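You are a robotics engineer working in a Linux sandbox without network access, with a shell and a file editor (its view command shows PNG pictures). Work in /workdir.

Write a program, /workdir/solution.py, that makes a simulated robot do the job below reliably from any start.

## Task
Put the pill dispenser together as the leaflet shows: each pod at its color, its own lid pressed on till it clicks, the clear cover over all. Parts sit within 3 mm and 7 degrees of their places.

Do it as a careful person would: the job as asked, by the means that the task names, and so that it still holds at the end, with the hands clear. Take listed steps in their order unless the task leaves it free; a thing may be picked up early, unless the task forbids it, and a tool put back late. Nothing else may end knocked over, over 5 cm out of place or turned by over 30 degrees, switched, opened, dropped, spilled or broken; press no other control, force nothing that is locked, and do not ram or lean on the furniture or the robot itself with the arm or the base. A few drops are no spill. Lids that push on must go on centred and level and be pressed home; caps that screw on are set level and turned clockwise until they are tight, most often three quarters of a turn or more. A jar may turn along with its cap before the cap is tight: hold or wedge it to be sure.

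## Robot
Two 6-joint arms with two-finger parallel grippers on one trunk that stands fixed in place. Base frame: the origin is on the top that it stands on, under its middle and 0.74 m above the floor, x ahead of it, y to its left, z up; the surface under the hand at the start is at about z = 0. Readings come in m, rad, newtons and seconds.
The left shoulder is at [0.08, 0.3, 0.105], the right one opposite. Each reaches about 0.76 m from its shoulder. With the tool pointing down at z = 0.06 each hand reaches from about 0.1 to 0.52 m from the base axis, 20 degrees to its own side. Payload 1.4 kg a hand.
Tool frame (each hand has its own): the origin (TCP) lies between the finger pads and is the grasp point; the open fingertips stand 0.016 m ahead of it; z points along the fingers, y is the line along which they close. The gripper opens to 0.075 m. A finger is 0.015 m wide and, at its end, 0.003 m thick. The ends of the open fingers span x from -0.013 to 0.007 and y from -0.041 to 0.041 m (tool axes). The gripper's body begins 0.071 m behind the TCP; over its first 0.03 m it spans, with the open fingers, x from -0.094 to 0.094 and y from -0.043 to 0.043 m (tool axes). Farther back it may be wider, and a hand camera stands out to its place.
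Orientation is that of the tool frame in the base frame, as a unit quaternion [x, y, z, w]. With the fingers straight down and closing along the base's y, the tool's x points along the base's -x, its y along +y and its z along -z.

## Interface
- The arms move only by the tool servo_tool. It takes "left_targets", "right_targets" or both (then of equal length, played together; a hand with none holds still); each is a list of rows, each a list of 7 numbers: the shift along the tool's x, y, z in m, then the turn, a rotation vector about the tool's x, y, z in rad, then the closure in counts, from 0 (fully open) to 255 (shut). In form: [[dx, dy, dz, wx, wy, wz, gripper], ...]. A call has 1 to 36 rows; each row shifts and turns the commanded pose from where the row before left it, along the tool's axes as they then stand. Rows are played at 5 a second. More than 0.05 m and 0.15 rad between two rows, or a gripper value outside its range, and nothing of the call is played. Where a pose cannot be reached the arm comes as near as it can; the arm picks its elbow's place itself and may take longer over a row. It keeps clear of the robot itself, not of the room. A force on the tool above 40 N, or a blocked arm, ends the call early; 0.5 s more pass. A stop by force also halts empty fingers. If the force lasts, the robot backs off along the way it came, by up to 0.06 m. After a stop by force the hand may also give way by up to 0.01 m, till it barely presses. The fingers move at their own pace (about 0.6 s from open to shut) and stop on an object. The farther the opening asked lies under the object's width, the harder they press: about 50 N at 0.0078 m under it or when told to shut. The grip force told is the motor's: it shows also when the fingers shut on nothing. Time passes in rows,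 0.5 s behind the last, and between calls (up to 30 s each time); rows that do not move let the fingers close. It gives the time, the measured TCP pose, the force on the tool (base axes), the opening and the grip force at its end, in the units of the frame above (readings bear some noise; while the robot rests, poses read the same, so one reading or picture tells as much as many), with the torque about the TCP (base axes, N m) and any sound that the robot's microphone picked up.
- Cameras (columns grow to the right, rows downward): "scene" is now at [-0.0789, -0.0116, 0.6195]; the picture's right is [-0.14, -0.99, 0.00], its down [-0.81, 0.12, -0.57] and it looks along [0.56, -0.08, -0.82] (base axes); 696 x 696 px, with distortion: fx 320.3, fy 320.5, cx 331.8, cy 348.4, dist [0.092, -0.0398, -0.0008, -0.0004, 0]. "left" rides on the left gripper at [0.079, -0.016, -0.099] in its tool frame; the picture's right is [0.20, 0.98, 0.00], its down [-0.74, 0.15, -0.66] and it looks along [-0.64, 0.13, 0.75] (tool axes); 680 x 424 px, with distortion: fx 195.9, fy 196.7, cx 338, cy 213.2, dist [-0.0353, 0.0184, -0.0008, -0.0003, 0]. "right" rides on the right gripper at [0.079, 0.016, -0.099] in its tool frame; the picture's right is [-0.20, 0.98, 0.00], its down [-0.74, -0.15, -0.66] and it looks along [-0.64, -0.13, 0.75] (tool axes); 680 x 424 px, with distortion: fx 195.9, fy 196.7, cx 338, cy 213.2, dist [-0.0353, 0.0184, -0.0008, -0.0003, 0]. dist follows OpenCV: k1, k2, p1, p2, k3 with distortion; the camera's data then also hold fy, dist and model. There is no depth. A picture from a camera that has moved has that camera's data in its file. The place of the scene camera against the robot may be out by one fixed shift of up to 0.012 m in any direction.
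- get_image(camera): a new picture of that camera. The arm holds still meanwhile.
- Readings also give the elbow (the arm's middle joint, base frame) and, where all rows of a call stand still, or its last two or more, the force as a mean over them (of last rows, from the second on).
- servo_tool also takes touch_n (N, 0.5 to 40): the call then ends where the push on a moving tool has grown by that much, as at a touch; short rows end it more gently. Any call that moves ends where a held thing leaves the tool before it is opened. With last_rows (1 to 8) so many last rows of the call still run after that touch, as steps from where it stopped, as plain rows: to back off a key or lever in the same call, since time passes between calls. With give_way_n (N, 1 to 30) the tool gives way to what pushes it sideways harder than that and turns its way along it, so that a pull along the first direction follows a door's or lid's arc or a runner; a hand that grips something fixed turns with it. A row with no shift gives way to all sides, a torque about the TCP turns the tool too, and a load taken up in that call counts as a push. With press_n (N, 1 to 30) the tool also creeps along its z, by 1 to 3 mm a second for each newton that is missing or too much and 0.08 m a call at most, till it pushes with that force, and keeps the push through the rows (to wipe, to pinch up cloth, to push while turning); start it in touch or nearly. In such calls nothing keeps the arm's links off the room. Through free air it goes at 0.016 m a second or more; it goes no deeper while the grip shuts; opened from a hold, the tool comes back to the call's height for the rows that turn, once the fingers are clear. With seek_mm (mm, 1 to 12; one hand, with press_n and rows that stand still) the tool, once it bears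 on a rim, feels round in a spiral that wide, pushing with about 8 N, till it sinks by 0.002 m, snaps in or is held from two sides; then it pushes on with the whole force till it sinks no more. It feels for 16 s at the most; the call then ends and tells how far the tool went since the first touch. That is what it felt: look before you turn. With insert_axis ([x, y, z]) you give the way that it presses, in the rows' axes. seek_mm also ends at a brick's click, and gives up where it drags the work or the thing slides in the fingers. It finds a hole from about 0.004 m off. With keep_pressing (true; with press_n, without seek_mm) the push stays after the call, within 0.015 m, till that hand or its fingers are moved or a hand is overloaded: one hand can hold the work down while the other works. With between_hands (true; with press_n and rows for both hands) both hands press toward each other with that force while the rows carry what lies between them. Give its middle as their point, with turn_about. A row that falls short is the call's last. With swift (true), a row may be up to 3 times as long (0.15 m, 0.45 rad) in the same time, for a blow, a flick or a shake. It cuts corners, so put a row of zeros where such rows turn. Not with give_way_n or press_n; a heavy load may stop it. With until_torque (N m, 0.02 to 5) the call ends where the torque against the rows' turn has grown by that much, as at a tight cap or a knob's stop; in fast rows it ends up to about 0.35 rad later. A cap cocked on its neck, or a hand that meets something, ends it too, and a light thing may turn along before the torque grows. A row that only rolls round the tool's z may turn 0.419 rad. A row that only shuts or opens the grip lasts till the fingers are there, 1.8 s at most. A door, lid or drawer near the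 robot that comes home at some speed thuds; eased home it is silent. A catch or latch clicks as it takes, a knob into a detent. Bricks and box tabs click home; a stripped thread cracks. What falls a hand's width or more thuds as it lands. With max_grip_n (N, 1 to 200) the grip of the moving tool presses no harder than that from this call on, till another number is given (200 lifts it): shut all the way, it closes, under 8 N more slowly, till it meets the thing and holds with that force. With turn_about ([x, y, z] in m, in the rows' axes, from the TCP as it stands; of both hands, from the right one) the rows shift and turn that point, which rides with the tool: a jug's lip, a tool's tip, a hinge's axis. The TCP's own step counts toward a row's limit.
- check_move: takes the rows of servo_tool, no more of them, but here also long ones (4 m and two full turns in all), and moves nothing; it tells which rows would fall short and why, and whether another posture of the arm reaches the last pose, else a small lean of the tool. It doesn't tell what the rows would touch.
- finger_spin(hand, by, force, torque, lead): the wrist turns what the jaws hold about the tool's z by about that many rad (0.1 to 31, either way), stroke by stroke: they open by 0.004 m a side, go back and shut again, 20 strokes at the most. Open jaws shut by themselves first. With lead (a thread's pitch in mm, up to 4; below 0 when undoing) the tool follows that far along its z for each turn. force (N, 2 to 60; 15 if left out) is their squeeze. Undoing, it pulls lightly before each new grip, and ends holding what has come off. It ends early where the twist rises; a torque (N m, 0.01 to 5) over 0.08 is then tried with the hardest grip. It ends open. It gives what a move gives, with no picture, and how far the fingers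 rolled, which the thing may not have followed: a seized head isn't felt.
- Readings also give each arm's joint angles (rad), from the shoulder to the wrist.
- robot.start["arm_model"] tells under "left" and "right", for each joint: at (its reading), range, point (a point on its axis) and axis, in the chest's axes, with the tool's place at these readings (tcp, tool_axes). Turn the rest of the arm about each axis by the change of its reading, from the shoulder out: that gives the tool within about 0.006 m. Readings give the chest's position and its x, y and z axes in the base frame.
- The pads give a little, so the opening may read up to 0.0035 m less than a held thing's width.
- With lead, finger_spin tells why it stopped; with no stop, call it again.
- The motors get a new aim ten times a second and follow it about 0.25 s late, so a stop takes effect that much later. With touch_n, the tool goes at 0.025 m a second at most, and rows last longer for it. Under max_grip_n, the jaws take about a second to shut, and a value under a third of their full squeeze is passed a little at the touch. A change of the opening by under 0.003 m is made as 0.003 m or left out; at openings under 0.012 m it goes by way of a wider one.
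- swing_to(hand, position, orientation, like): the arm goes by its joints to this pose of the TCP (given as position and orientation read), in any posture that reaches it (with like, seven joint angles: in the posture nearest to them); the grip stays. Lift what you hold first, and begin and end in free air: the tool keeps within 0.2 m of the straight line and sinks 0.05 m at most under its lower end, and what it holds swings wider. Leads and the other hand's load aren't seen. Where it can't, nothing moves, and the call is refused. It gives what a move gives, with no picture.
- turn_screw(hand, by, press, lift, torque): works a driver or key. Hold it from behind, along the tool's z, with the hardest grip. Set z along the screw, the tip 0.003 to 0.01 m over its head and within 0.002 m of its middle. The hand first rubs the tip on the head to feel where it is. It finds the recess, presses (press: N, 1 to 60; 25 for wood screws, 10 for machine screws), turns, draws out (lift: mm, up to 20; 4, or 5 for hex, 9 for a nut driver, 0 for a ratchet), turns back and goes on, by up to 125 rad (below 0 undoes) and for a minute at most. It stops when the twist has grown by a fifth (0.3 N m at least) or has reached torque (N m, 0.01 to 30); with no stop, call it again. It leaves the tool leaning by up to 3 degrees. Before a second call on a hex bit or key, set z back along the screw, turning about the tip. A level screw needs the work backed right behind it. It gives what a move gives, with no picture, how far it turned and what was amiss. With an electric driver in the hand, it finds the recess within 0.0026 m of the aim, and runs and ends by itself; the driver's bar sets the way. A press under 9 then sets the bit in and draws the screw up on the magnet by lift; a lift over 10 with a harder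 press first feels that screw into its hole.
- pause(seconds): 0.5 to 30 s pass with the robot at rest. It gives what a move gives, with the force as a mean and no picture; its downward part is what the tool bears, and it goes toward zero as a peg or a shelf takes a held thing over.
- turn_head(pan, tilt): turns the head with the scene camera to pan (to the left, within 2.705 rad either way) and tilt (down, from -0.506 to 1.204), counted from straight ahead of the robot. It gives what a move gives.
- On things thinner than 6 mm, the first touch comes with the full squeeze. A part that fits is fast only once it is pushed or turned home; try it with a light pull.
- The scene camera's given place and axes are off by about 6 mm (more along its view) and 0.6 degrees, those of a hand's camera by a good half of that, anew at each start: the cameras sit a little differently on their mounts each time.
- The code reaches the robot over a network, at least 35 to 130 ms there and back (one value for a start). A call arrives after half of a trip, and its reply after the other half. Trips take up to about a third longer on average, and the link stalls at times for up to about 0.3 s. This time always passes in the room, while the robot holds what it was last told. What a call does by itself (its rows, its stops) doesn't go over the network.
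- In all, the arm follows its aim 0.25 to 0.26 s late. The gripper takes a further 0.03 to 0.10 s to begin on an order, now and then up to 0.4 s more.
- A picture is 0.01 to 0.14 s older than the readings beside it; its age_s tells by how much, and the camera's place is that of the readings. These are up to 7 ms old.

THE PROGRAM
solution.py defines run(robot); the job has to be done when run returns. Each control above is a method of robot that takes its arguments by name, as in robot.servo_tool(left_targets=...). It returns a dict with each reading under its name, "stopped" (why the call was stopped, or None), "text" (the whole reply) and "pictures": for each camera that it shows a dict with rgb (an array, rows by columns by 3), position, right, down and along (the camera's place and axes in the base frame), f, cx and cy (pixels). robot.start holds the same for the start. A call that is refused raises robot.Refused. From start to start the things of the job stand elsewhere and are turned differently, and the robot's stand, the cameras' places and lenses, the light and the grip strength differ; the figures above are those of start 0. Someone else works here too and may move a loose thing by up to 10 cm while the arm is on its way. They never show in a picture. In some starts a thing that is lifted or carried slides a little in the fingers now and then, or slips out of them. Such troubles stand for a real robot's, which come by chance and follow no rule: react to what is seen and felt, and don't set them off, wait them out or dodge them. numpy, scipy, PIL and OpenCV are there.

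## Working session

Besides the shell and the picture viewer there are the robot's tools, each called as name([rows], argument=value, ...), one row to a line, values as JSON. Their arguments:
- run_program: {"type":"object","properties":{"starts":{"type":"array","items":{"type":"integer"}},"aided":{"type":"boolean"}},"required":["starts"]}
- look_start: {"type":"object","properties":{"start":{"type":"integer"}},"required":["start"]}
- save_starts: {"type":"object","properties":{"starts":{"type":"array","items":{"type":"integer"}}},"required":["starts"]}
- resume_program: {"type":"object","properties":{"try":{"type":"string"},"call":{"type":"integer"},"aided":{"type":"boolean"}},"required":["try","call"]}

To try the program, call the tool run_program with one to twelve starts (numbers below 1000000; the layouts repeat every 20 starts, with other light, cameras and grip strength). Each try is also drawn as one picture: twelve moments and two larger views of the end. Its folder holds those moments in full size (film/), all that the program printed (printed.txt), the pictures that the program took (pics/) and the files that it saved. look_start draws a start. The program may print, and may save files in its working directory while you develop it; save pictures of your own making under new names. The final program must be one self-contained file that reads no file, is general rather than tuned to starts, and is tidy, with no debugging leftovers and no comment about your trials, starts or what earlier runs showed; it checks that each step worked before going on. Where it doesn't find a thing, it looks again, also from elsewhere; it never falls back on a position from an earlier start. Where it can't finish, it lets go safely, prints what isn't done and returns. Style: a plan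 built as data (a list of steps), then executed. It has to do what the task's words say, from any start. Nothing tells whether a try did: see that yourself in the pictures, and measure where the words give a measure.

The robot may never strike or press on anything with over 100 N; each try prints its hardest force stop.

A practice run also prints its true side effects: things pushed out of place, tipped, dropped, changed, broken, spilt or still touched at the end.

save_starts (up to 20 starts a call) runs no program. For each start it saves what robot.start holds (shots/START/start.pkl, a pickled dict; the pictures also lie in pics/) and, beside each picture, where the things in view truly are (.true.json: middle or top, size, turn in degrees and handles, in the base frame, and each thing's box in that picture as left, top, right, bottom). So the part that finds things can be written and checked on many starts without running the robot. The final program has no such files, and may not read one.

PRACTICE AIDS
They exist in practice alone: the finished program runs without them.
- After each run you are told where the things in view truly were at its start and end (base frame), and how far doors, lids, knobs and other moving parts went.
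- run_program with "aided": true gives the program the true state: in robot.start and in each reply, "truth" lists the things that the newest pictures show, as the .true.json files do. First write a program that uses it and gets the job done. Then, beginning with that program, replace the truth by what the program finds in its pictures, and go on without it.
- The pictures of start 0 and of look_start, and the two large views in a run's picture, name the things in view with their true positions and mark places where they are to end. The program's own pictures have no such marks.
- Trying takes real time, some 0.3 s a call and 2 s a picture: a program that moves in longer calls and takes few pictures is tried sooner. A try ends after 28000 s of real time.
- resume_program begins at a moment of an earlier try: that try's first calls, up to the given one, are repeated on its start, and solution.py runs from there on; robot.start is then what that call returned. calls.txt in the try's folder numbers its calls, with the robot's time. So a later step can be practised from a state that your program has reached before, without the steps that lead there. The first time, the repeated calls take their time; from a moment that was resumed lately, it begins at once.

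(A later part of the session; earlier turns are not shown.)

run_program(starts=[110,111,112,113,114,115,116,117,118,119])

```text
start 110: the program ran to its end; ended at 783 s after 672 calls; force stops 0; side effects: none; picture: runs/029_start110/film.png
truly, at the start (base frame, m): red pill pod middle [0.29, 0.341, 0.015], turned -172.0 degrees; orange pill pod middle [0.122, 0.23, 0.013], turned 50.0 degrees; yellow pill pod middle [0.368, 0.312, 0.015], turned -79.0 degrees; green pill pod middle [0.237, 0.352, 0.015], turned 34.0 degrees; teal pill pod middle [0.377, 0.248, 0.015], turned -76.0 degrees; blue pill pod middle [0.149, 0.305, 0.015], turned -85.0 degrees; purple pill pod middle [0.313, 0.241, 0.015], turned 7.0 degrees; dispenser cover middle [0.398, 0.064, 0.021], turned -82.0 degrees; red pod lid middle [0.259, -0.208, 0.007], turned -85.0 degrees; orange pod lid middle [0.451, -0.101, 0.007], turned -23.0 degrees; yellow pod lid middle [0.383, -0.135, 0.007], turned -147.0 degrees; green pod lid middle [0.411, -0.202, 0.007], turned -82.0 degrees; teal pod lid middle [0.203, -0.131, 0.007], turned -12.0 degrees; blue pod lid middle [0.348, -0.196, 0.007], turned -79.0 degrees; purple pod lid middle [0.303, -0.257, 0.007], turned -138.0 degrees; coral towel middle [0.346, -0.484, 0.017], its own corners [[0.29, -0.378, 0.001], [0.267, -0.49, 0.002], [0.263, -0.61, 0.003], [0.324, -0.392, 0.038]], 29% lying open
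truly, at the end (base frame, m): red pill pod middle [0.265, 0.151, 0.027], turned 98.0 degrees; orange pill pod middle [0.27, 0.117, 0.027], turned -82.0 degrees; yellow pill pod middle [0.274, 0.081, 0.027], turned -82.0 degrees; green pill pod middle [0.279, 0.047, 0.027], turned -82.0 degrees; teal pill pod middle [0.284, 0.013, 0.027], turned -82.0 degrees; blue pill pod middle [0.289, -0.022, 0.027], turned -82.0 degrees; purple pill pod middle [0.293, -0.056, 0.027], turned -82.0 degrees; dispenser cover middle [0.279, 0.048, 0.033], turned -82.0 degrees; red pod lid middle [0.265, 0.151, 0.041], turned -82.0 degrees; orange pod lid middle [0.27, 0.117, 0.041], turned -82.0 degrees; yellow pod lid middle [0.274, 0.081, 0.041], turned -82.0 degrees; green pod lid middle [0.279, 0.047, 0.041], turned -82.0 degrees; teal pod lid middle [0.284, 0.013, 0.041], turned -82.0 degrees; blue pod lid middle [0.289, -0.022, 0.041], turned -82.0 degrees; purple pod lid middle [0.293, -0.056, 0.041], turned -82.0 degrees; coral towel middle [0.346, -0.484, 0.017], its own corners [[0.29, -0.378, 0.001], [0.267, -0.49, 0.002], [0.263, -0.61, 0.003], [0.324, -0.392, 0.038]], 29% lying open
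The pill dispenser is assembled.

start 111: the program ran to its end; ended at 859 s after 664 calls; force stops 1, the hardest at 43 N; side effects: none; picture: runs/029_start111/film.png
truly, at the start (base frame, m): red pill pod middle [0.347, 0.201, 0.019], turned -92.0 degrees; orange pill pod middle [0.199, 0.164, 0.019], turned 90.0 degrees; yellow pill pod middle [0.437, 0.192, 0.019], turned -93.0 degrees; green pill pod middle [0.309, 0.271, 0.019], turned -98.0 degrees; teal pill pod middle [0.407, 0.136, 0.019], turned 57.0 degrees; blue pill pod middle [0.161, 0.246, 0.013], turned -81.0 degrees; purple pill pod middle [0.34, 0.137, 0.019], turned -94.0 degrees; dispenser cover middle [0.416, -0.05, 0.025], turned 93.0 degrees; red pod lid middle [0.206, -0.287, 0.011], turned -99.0 degrees; orange pod lid middle [0.392, -0.241, 0.011], turned -91.0 degrees; yellow pod lid middle [0.302, -0.231, 0.011], turned -102.0 degrees; green pod lid middle [0.353, -0.347, 0.011], turned 147.0 degrees; teal pod lid middle [0.139, -0.223, 0.008], turned -174.0 degrees; blue pod lid middle [0.296, -0.296, 0.011], turned -93.0 degrees; purple pod lid middle [0.244, -0.356, 0.011], turned -101.0 degrees; pill pod board middle [0.321, -0.047, 0.002], turned -96.0 degrees
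truly, at the end (base frame, m): red pill pod middle [0.296, 0.059, 0.031], turned -96.0 degrees; orange pill pod middle [0.293, 0.024, 0.031], turned 84.0 degrees; yellow pill pod middle [0.289, -0.01, 0.031], turned -96.0 degrees; green pill pod middle [0.285, -0.044, 0.031], turned -96.0 degrees; teal pill pod middle [0.282, -0.079, 0.031], turned 84.0 degrees; blue pill pod middle [0.278, -0.114, 0.031], turned -96.0 degrees; purple pill pod middle [0.275, -0.148, 0.031], turned -96.0 degrees; dispenser cover middle [0.285, -0.043, 0.037], turned 84.0 degrees; red pod lid middle [0.296, 0.059, 0.045], turned -96.0 degrees; orange pod lid middle [0.293, 0.024, 0.045], turned -96.0 degrees; yellow pod lid middle [0.289, -0.01, 0.045], turned -96.0 degrees; green pod lid middle [0.285, -0.044, 0.045], turned -96.0 degrees; teal pod lid middle [0.282, -0.079, 0.045], turned -96.0 degrees; blue pod lid middle [0.278, -0.114, 0.045], turned -96.0 degrees; purple pod lid middle [0.275, -0.148, 0.045], turned -96.0 degrees; coral towel middle [0.224, -0.575, 0.021], its own corners [[0.196, -0.459, 0.005], [0.146, -0.562, 0.006], [0.114, -0.678, 0.007], [0.225, -0.481, 0.042]], 29% lying open
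red lid: it has shifted in the fingers
teal lid: it does not click
The pill dispenser is assembled.

start 112: the program ran to its end; ended at 701 s after 498 calls; force stops 0; side effects: none; picture: runs/029_start112/film.png
truly, at the start (base frame, m): red pill pod middle [0.317, 0.242, 0.014], turned 177.0 degrees; orange pill pod middle [0.176, 0.076, 0.014], turned 165.0 degrees; yellow pill pod middle [0.407, 0.282, 0.014], turned -11.0 degrees; green pill pod middle [0.26, 0.288, 0.014], turned -4.0 degrees; teal pill pod middle [0.423, 0.132, 0.014], turned -108.0 degrees; blue pill pod middle [0.218, 0.176, 0.014], turned -86.0 degrees; purple pill pod middle [0.346, 0.11, 0.014], turned -176.0 degrees; dispenser cover middle [0.426, -0.048, 0.02], turned -82.0 degrees; red pod lid middle [0.275, -0.354, 0.006], turned 161.0 degrees; orange pod lid middle [0.455, -0.23, 0.006], turned -77.0 degrees; yellow pod lid middle [0.366, -0.243, 0.006], turned -88.0 degrees; green pod lid middle [0.476, -0.315, 0.006], turned 4.0 degrees; teal pod lid middle [0.286, -0.283, 0.006], turned 75.0 degrees; blue pod lid middle [0.402, -0.309, 0.006], turned 119.0 degrees; purple pod lid middle [0.339, -0.377, 0.006], turned -87.0 degrees; pill pod board middle [0.341, -0.059, -0.003], turned -82.0 degrees
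truly, at the end (base frame, m): red pill pod middle [0.293, 0.039, 0.026], turned 98.0 degrees; orange pill pod middle [0.297, 0.004, 0.026], turned 98.0 degrees; yellow pill pod middle [0.302, -0.03, 0.026], turned -82.0 degrees; green pill pod middle [0.307, -0.063, 0.026], turned -82.0 degrees; teal pill pod middle [0.311, -0.099, 0.026], turned -82.0 degrees; blue pill pod middle [0.316, -0.133, 0.026], turned -82.0 degrees; purple pill pod middle [0.32, -0.167, 0.026], turned -82.0 degrees; dispenser cover middle [0.307, -0.065, 0.032], turned -82.0 degrees; red pod lid middle [0.293, 0.039, 0.04], turned -82.0 degrees; orange pod lid middle [0.297, 0.004, 0.04], turned -82.0 degrees; yellow pod lid middle [0.302, -0.03, 0.04], turned -82.0 degrees; green pod lid middle [0.307, -0.063, 0.04], turned -82.0 degrees; teal pod lid middle [0.311, -0.099, 0.04], turned -82.0 degrees; blue pod lid middle [0.316, -0.133, 0.04], turned -82.0 degrees; purple pod lid middle [0.32, -0.167, 0.04], turned -83.0 degrees; coral towel middle [0.372, -0.595, 0.016], its own corners [[0.316, -0.489, 0.0], [0.293, -0.6, 0.001], [0.289, -0.721, 0.002], [0.35, -0.503, 0.037]], 29% lying open
The pill dispenser is assembled.

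start 113: the program ran to its end; ended at 692 s after 508 calls; force stops 0; side effects: none; picture: runs/029_start113/film.png
truly, at the start (base frame, m): red pill pod middle [0.316, 0.251, 0.015], turned -8.0 degrees; orange pill pod middle [0.215, 0.175, 0.015], turned -84.0 degrees; yellow pill pod middle [0.362, 0.309, 0.015], turned -154.0 degrees; green pill pod middle [0.235, 0.311, 0.015], turned -81.0 degrees; teal pill pod middle [0.392, 0.209, 0.015], turned -73.0 degrees; blue pill pod middle [0.031, 0.103, 0.009], turned -150.0 degrees; purple pill pod middle [0.304, 0.192, 0.015], turned -77.0 degrees; dispenser cover middle [0.432, 0.008, 0.021], turned 119.0 degrees; red pod lid middle [0.306, -0.242, 0.006], turned -49.0 degrees; orange pod lid middle [0.462, -0.154, 0.006], turned -74.0 degrees; yellow pod lid middle [0.355, -0.186, 0.006], turned -171.0 degrees; green pod lid middle [0.465, -0.232, 0.006], turned -1.0 degrees; teal pod lid middle [0.238, -0.149, 0.006], turned -152.0 degrees; blue pod lid middle [0.386, -0.235, 0.006], turned -76.0 degrees; purple pod lid middle [0.344, -0.334, 0.006], turned -164.0 degrees; coral towel middle [0.399, -0.523, 0.016], its own corners [[0.338, -0.42, 0.001], [0.32, -0.533, 0.001], [0.323, -0.654, 0.002], [0.373, -0.432, 0.037]], 29% lying open
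truly, at the end (base frame, m): red pill pod middle [0.285, 0.106, 0.027], turned -79.0 degrees; orange pill pod middle [0.292, 0.071, 0.027], turned -79.0 degrees; yellow pill pod middle [0.297, 0.037, 0.027], turned 101.0 degrees; green pill pod middle [0.305, 0.004, 0.027], turned -79.0 degrees; teal pill pod middle [0.311, -0.031, 0.027], turned -79.0 degrees; blue pill pod middle [0.318, -0.065, 0.027], turned -79.0 degrees; purple pill pod middle [0.324, -0.099, 0.027], turned -79.0 degrees; dispenser cover middle [0.305, 0.003, 0.033], turned 101.0 degrees; red pod lid middle [0.285, 0.106, 0.04], turned -79.0 degrees; orange pod lid middle [0.292, 0.071, 0.04], turned -79.0 degrees; yellow pod lid middle [0.297, 0.037, 0.04], turned -79.0 degrees; green pod lid middle [0.305, 0.004, 0.04], turned -80.0 degrees; teal pod lid middle [0.311, -0.031, 0.04], turned -79.0 degrees; blue pod lid middle [0.318, -0.065, 0.04], turned -79.0 degrees; purple pod lid middle [0.324, -0.099, 0.04], turned -79.0 degrees; coral towel middle [0.399, -0.523, 0.016], its own corners [[0.338, -0.42, 0.001], [0.32, -0.533, 0.001], [0.323, -0.654, 0.002], [0.373, -0.432, 0.037]], 29% lying open
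The pill dispenser is assembled.

start 114: the program ran to its end; ended at 747 s after 541 calls; force stops 0; side effects: none; picture: runs/029_start114/film.png
truly, at the start (base frame, m): red pill pod middle [0.398, 0.195, 0.018], turned 36.0 degrees; orange pill pod middle [0.238, 0.118, 0.018], turned 147.0 degrees; yellow pill pod middle [0.456, 0.135, 0.018], turned -97.0 degrees; green pill pod middle [0.325, 0.229, 0.018], turned 59.0 degrees; teal pill pod middle [0.412, 0.068, 0.018], turned 163.0 degrees; blue pill pod middle [0.206, 0.197, 0.016], turned -134.0 degrees; purple pill pod middle [0.356, 0.085, 0.018], turned -98.0 degrees; dispenser cover middle [0.409, -0.111, 0.024], turned -100.0 degrees; red pod lid middle [0.192, -0.314, 0.01], turned -112.0 degrees; orange pod lid middle [0.383, -0.294, 0.01], turned -95.0 degrees; yellow pod lid middle [0.315, -0.278, 0.01], turned 48.0 degrees; green pod lid middle [0.332, -0.366, 0.01], turned -175.0 degrees; teal pod lid middle [0.171, -0.236, 0.01], turned -127.0 degrees; blue pod lid middle [0.256, -0.35, 0.01], turned -76.0 degrees; purple pod lid middle [0.228, -0.4, 0.01], turned -105.0 degrees; pill dispenser leaflet middle [0.591, -0.15, 0.131], turned -98.0 degrees
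truly, at the end (base frame, m): red pill pod middle [0.308, 0.011, 0.03], turned -99.0 degrees; orange pill pod middle [0.302, -0.023, 0.03], turned 81.0 degrees; yellow pill pod middle [0.296, -0.058, 0.03], turned -100.0 degrees; green pill pod middle [0.291, -0.092, 0.03], turned 80.0 degrees; teal pill pod middle [0.285, -0.126, 0.03], turned 80.0 degrees; blue pill pod middle [0.278, -0.16, 0.03], turned -100.0 degrees; purple pill pod middle [0.273, -0.195, 0.03], turned -100.0 degrees; dispenser cover middle [0.291, -0.091, 0.036], turned -99.0 degrees; red pod lid middle [0.308, 0.011, 0.044], turned -99.0 degrees; orange pod lid middle [0.302, -0.023, 0.044], turned -99.0 degrees; yellow pod lid middle [0.296, -0.058, 0.044], turned -100.0 degrees; green pod lid middle [0.291, -0.092, 0.044], turned -100.0 degrees; teal pod lid middle [0.285, -0.126, 0.044], turned -100.0 degrees; blue pod lid middle [0.278, -0.16, 0.044], turned -99.0 degrees; purple pod lid middle [0.273, -0.195, 0.044], turned -100.0 degrees; coral towel middle [0.194, -0.617, 0.02], its own corners [[0.173, -0.499, 0.004], [0.117, -0.599, 0.005], [0.077, -0.713, 0.006], [0.201, -0.523, 0.041]], 29% lying open
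The pill dispenser is assembled.

start 115: the program ran to its end; ended at 937 s after 797 calls; force stops 0; side effects: none; picture: runs/029_start115/film.png
truly, at the start (base frame, m): red pill pod middle [0.291, 0.162, 0.014], turned -86.0 degrees; orange pill pod middle [0.129, 0.058, 0.012], turned 153.0 degrees; yellow pill pod middle [0.359, 0.21, 0.014], turned 151.0 degrees; green pill pod middle [0.272, 0.268, 0.012], turned 102.0 degrees; teal pill pod middle [0.381, 0.097, 0.014], turned -84.0 degrees; blue pill pod middle [0.065, 0.117, 0.008], turned -141.0 degrees; purple pill pod middle [0.291, 0.097, 0.014], turned -88.0 degrees; dispenser cover middle [0.357, -0.084, 0.02], turned -79.0 degrees; red pod lid middle [0.203, -0.338, 0.005], turned -93.0 degrees; orange pod lid middle [0.347, -0.271, 0.005], turned -12.0 degrees; yellow pod lid middle [0.293, -0.273, 0.005], turned -96.0 degrees; green pod lid middle [0.352, -0.35, 0.005], turned 30.0 degrees; teal pod lid middle [0.121, -0.184, 0.003], turned -121.0 degrees; blue pod lid middle [0.293, -0.338, 0.005], turned -87.0 degrees; purple pod lid middle [0.248, -0.403, 0.005], turned -95.0 degrees; pill dispenser leaflet middle [0.559, -0.118, 0.126], turned -90.0 degrees
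truly, at the end (base frame, m): red pill pod middle [0.257, 0.016, 0.026], turned -90.0 degrees; orange pill pod middle [0.256, -0.019, 0.026], turned -90.0 degrees; yellow pill pod middle [0.257, -0.054, 0.026], turned 90.0 degrees; green pill pod middle [0.258, -0.087, 0.026], turned 90.0 degrees; teal pill pod middle [0.257, -0.123, 0.026], turned -90.0 degrees; blue pill pod middle [0.258, -0.158, 0.026], turned -90.0 degrees; purple pill pod middle [0.257, -0.192, 0.026], turned -90.0 degrees; dispenser cover middle [0.257, -0.087, 0.032], turned -90.0 degrees; red pod lid middle [0.257, 0.016, 0.039], turned -90.0 degrees; orange pod lid middle [0.256, -0.019, 0.039], turned -90.0 degrees; yellow pod lid middle [0.257, -0.054, 0.039], turned -90.0 degrees; green pod lid middle [0.258, -0.087, 0.039], turned -90.0 degrees; teal pod lid middle [0.257, -0.123, 0.039], turned -90.0 degrees; blue pod lid middle [0.258, -0.158, 0.039], turned -90.0 degrees; purple pod lid middle [0.257, -0.192, 0.039], turned -90.0 degrees; coral towel middle [0.252, -0.623, 0.015], its own corners [[0.211, -0.51, 0.0], [0.173, -0.618, 0.0], [0.153, -0.737, 0.001], [0.243, -0.529, 0.036]], 29% lying open
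orange lid: stopped in row 5 (left hand): the held thing left the tool; the commanded pose is now the measured one
teal lid: it has shifted in the fingers
The pill dispenser is assembled.

start 116: the program ran to its end; ended at 694 s after 521 calls; force stops 0; side effects: none; picture: runs/029_start116/film.png
truly, at the start (base frame, m): red pill pod middle [0.293, 0.102, 0.019], turned 126.0 degrees; orange pill pod middle [0.227, 0.016, 0.019], turned -79.0 degrees; yellow pill pod middle [0.355, 0.163, 0.019], turned -18.0 degrees; green pill pod middle [0.227, 0.21, 0.017], turned -38.0 degrees; teal pill pod middle [0.415, 0.073, 0.019], turned -71.0 degrees; blue pill pod middle [0.192, 0.122, 0.019], turned 16.0 degrees; purple pill pod middle [0.328, 0.052, 0.019], turned -75.0 degrees; dispenser cover middle [0.43, -0.089, 0.025], turned -71.0 degrees; red pod lid middle [0.338, -0.392, 0.01], turned -80.0 degrees; orange pod lid middle [0.519, -0.265, 0.01], turned -39.0 degrees; yellow pod lid middle [0.396, -0.328, 0.01], turned 91.0 degrees; green pod lid middle [0.513, -0.351, 0.01], turned -75.0 degrees; teal pod lid middle [0.261, -0.266, 0.01], turned -76.0 degrees; blue pod lid middle [0.426, -0.371, 0.01], turned -74.0 degrees; purple pod lid middle [0.397, -0.445, 0.01], turned -82.0 degrees; pill pod holder middle [0.33, -0.137, 0.015], turned -77.0 degrees
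truly, at the end (base frame, m): red pill pod middle [0.312, -0.035, 0.031], turned 103.0 degrees; orange pill pod middle [0.319, -0.068, 0.031], turned -77.0 degrees; yellow pill pod middle [0.327, -0.102, 0.031], turned -77.0 degrees; green pill pod middle [0.336, -0.135, 0.031], turned -77.0 degrees; teal pill pod middle [0.343, -0.169, 0.031], turned -77.0 degrees; blue pill pod middle [0.351, -0.203, 0.031], turned 103.0 degrees; purple pill pod middle [0.358, -0.237, 0.031], turned -77.0 degrees; dispenser cover middle [0.336, -0.137, 0.037], turned -77.0 degrees; red pod lid middle [0.312, -0.035, 0.044], turned -77.0 degrees; orange pod lid middle [0.319, -0.068, 0.044], turned -77.0 degrees; yellow pod lid middle [0.327, -0.102, 0.044], turned -77.0 degrees; green pod lid middle [0.336, -0.135, 0.044], turned -77.0 degrees; teal pod lid middle [0.343, -0.169, 0.044], turned -77.0 degrees; blue pod lid middle [0.351, -0.203, 0.044], turned -77.0 degrees; purple pod lid middle [0.358, -0.237, 0.044], turned -77.0 degrees; pill pod holder middle [0.33, -0.137, 0.015], turned -77.0 degrees
cover: it is no longer where it was
The pill dispenser is assembled.

start 117: the program ran to its end; ended at 766 s after 558 calls; force stops 0; side effects: none; picture: runs/029_start117/film.png
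truly, at the start (base frame, m): red pill pod middle [0.356, 0.247, 0.019], turned 138.0 degrees; orange pill pod middle [0.203, 0.105, 0.019], turned -124.0 degrees; yellow pill pod middle [0.419, 0.298, 0.019], turned 54.0 degrees; green pill pod middle [0.266, 0.281, 0.019], turned -79.0 degrees; teal pill pod middle [0.427, 0.184, 0.019], turned -71.0 degrees; blue pill pod middle [0.175, 0.187, 0.018], turned -98.0 degrees; purple pill pod middle [0.339, 0.164, 0.019], turned -75.0 degrees; dispenser cover middle [0.464, 0.003, 0.025], turned -77.0 degrees; red pod lid middle [0.369, -0.285, 0.011], turned 149.0 degrees; orange pod lid middle [0.51, -0.176, 0.011], turned -72.0 degrees; yellow pod lid middle [0.444, -0.178, 0.011], turned -176.0 degrees; green pod lid middle [0.541, -0.236, 0.011], turned 180.0 degrees; teal pod lid middle [0.261, -0.216, 0.009], turned -121.0 degrees; blue pod lid middle [0.464, -0.25, 0.011], turned -6.0 degrees; purple pod lid middle [0.408, -0.333, 0.011], turned -82.0 degrees; coral towel middle [0.46, -0.547, 0.021], its own corners [[0.396, -0.446, 0.005], [0.382, -0.559, 0.005], [0.389, -0.68, 0.006], [0.431, -0.457, 0.042]], 29% lying open
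truly, at the end (base frame, m): red pill pod middle [0.323, 0.077, 0.031], turned 103.0 degrees; orange pill pod middle [0.331, 0.043, 0.031], turned -76.0 degrees; yellow pill pod middle [0.339, 0.01, 0.031], turned -77.0 degrees; green pill pod middle [0.347, -0.024, 0.031], turned -78.0 degrees; teal pill pod middle [0.355, -0.058, 0.031], turned -77.0 degrees; blue pill pod middle [0.362, -0.091, 0.031], turned -77.0 degrees; purple pill pod middle [0.37, -0.125, 0.031], turned -77.0 degrees; dispenser cover middle [0.347, -0.023, 0.037], turned -77.0 degrees; red pod lid middle [0.323, 0.077, 0.045], turned -77.0 degrees; orange pod lid middle [0.331, 0.043, 0.045], turned -76.0 degrees; yellow pod lid middle [0.339, 0.01, 0.045], turned -77.0 degrees; green pod lid middle [0.347, -0.024, 0.045], turned -78.0 degrees; teal pod lid middle [0.355, -0.058, 0.045], turned -77.0 degrees; blue pod lid middle [0.362, -0.091, 0.045], turned -77.0 degrees; purple pod lid middle [0.37, -0.125, 0.045], turned -77.0 degrees; coral towel middle [0.46, -0.547, 0.021], its own corners [[0.396, -0.446, 0.005], [0.382, -0.559, 0.005], [0.389, -0.68, 0.006], [0.431, -0.457, 0.042]], 29% lying open
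The pill dispenser is assembled.

start 118: the program ran to its end; ended at 792 s after 583 calls; force stops 0; side effects: none; picture: runs/029_start118/film.png
truly, at the start (base frame, m): red pill pod middle [0.334, 0.206, 0.011], turned -82.0 degrees; orange pill pod middle [0.202, 0.134, 0.011], turned 174.0 degrees; yellow pill pod middle [0.442, 0.22, 0.011], turned 137.0 degrees; green pill pod middle [0.3, 0.291, 0.011], turned 89.0 degrees; teal pill pod middle [0.428, 0.148, 0.011], turned -80.0 degrees; blue pill pod middle [0.239, 0.231, 0.011], turned -176.0 degrees; purple pill pod middle [0.339, 0.141, 0.011], turned -84.0 degrees; dispenser cover middle [0.453, -0.024, 0.017], turned -84.0 degrees; red pod lid middle [0.282, -0.3, 0.003], turned -89.0 degrees; orange pod lid middle [0.457, -0.221, 0.003], turned -81.0 degrees; yellow pod lid middle [0.377, -0.237, 0.003], turned 36.0 degrees; green pod lid middle [0.468, -0.317, 0.003], turned -21.0 degrees; teal pod lid middle [0.223, -0.183, 0.003], turned -53.0 degrees; blue pod lid middle [0.399, -0.319, 0.003], turned 164.0 degrees; purple pod lid middle [0.355, -0.382, 0.003], turned -77.0 degrees; pill pod board middle [0.353, -0.044, -0.006], turned -86.0 degrees
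truly, at the end (base frame, m): red pill pod middle [0.309, 0.057, 0.023], turned -85.0 degrees; orange pill pod middle [0.312, 0.022, 0.023], turned 94.0 degrees; yellow pill pod middle [0.315, -0.011, 0.023], turned 95.0 degrees; green pill pod middle [0.318, -0.046, 0.023], turned 94.0 degrees; teal pill pod middle [0.32, -0.082, 0.023], turned -85.0 degrees; blue pill pod middle [0.324, -0.116, 0.023], turned 94.0 degrees; purple pill pod middle [0.326, -0.151, 0.023], turned -86.0 degrees; dispenser cover middle [0.318, -0.047, 0.029], turned -85.0 degrees; red pod lid middle [0.309, 0.057, 0.037], turned -85.0 degrees; orange pod lid middle [0.312, 0.022, 0.037], turned -85.0 degrees; yellow pod lid middle [0.315, -0.011, 0.037], turned -85.0 degrees; green pod lid middle [0.318, -0.046, 0.037], turned -85.0 degrees; teal pod lid middle [0.32, -0.082, 0.037], turned -85.0 degrees; blue pod lid middle [0.324, -0.116, 0.037], turned -86.0 degrees; purple pod lid middle [0.326, -0.151, 0.037], turned -86.0 degrees; coral towel middle [0.352, -0.58, 0.013], its own corners [[0.303, -0.471, -0.003], [0.272, -0.581, -0.002], [0.261, -0.701, -0.001], [0.336, -0.487, 0.034]], 29% lying open
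The pill dispenser is assembled.

start 119: the program ran to its end; ended at 836 s after 575 calls; force stops 0; side effects: none; picture: runs/029_start119/film.png
truly, at the start (base frame, m): red pill pod middle [0.283, 0.252, 0.018], turned -78.0 degrees; orange pill pod middle [0.168, 0.104, 0.018], turned 32.0 degrees; yellow pill pod middle [0.375, 0.254, 0.018], turned 20.0 degrees; green pill pod middle [0.23, 0.31, 0.018], turned -84.0 degrees; teal pill pod middle [0.382, 0.201, 0.018], turned -76.0 degrees; blue pill pod middle [0.167, 0.266, 0.018], turned 156.0 degrees; purple pill pod middle [0.311, 0.174, 0.018], turned 59.0 degrees; dispenser cover middle [0.403, 0.017, 0.024], turned -82.0 degrees; red pod lid middle [0.263, -0.289, 0.01], turned 3.0 degrees; orange pod lid middle [0.434, -0.166, 0.01], turned -77.0 degrees; yellow pod lid middle [0.324, -0.172, 0.01], turned -17.0 degrees; green pod lid middle [0.452, -0.278, 0.01], turned -166.0 degrees; teal pod lid middle [0.178, -0.192, 0.007], turned -150.0 degrees; blue pod lid middle [0.381, -0.24, 0.01], turned 136.0 degrees; purple pod lid middle [0.319, -0.314, 0.01], turned -87.0 degrees; pill dispenser leaflet middle [0.574, 0.121, 0.131], turned -80.0 degrees
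truly, at the end (base frame, m): red pill pod middle [0.269, 0.104, 0.03], turned -82.0 degrees; orange pill pod middle [0.274, 0.068, 0.03], turned 98.0 degrees; yellow pill pod middle [0.279, 0.035, 0.03], turned -82.0 degrees; green pill pod middle [0.284, 0.0, 0.03], turned -82.0 degrees; teal pill pod middle [0.29, -0.034, 0.03], turned -82.0 degrees; blue pill pod middle [0.294, -0.069, 0.03], turned 98.0 degrees; purple pill pod middle [0.299, -0.103, 0.03], turned 98.0 degrees; dispenser cover middle [0.284, 0.001, 0.036], turned -82.0 degrees; red pod lid middle [0.269, 0.104, 0.044], turned -82.0 degrees; orange pod lid middle [0.274, 0.068, 0.044], turned -82.0 degrees; yellow pod lid middle [0.279, 0.035, 0.044], turned -82.0 degrees; green pod lid middle [0.284, 0.0, 0.044], turned -82.0 degrees; teal pod lid middle [0.29, -0.034, 0.044], turned -81.0 degrees; blue pod lid middle [0.294, -0.069, 0.044], turned -82.0 degrees; purple pod lid middle [0.299, -0.103, 0.044], turned -82.0 degrees; coral towel middle [0.353, -0.531, 0.02], its own corners [[0.297, -0.425, 0.004], [0.274, -0.537, 0.005], [0.271, -0.658, 0.006], [0.331, -0.439, 0.041]], 29% lying open
The pill dispenser is assembled.
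```

View /workdir/runs/029_start111/film.png

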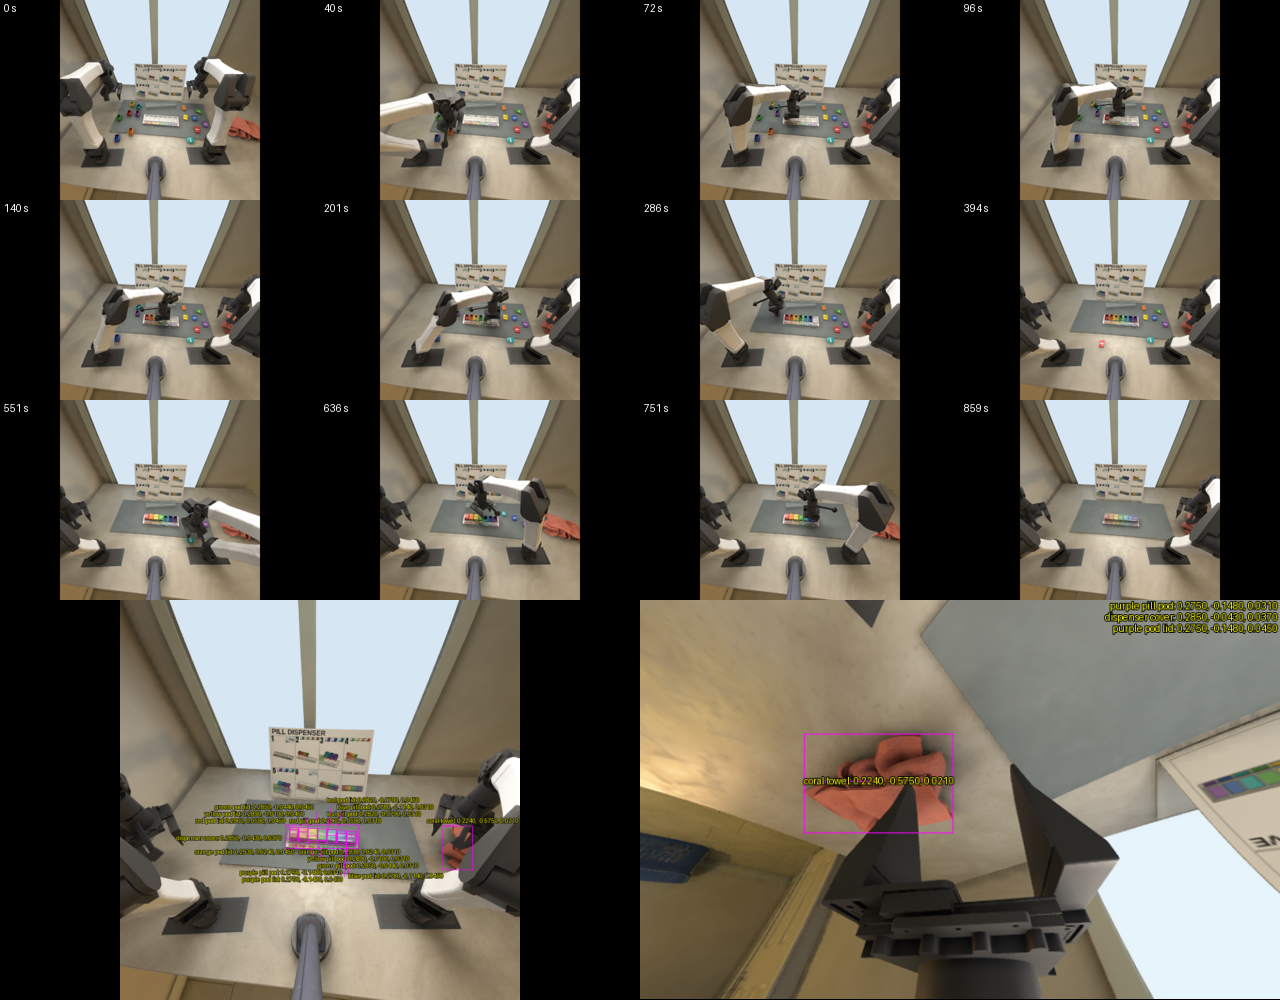

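```bash
cd /workdir && cp solution.py final_029.py; ls runs/029_start111; sed -n 1,3p runs/029_start111/calls.txt | cut -c1-200; for d in runs/029*; do echo $d $(grep -ci snap $d/calls.txt); done
```

```text
calls.txt
film
film.png
pics
printed.txt
solution.py
1 0.1 s get_image
2 0.2 s get_image
3 3.4 s servo_tool
runs/029_start110 0
runs/029_start111 0
runs/029_start112 0
runs/029_start113 0
runs/029_start114 0
runs/029_start115 0
runs/029_start116 0
runs/029_start117 0
runs/029_start118 0
runs/029_start119 0
```

```bash
cd /workdir && cmp solution.py final_029.py && echo same && wc solution.py && grep -n -i -E "open\(|pickle|truth|imwrite|\.save|debug|start [0-9]" solution.py | head
```

```text
same
 2011 11818 97074 solution.py
```

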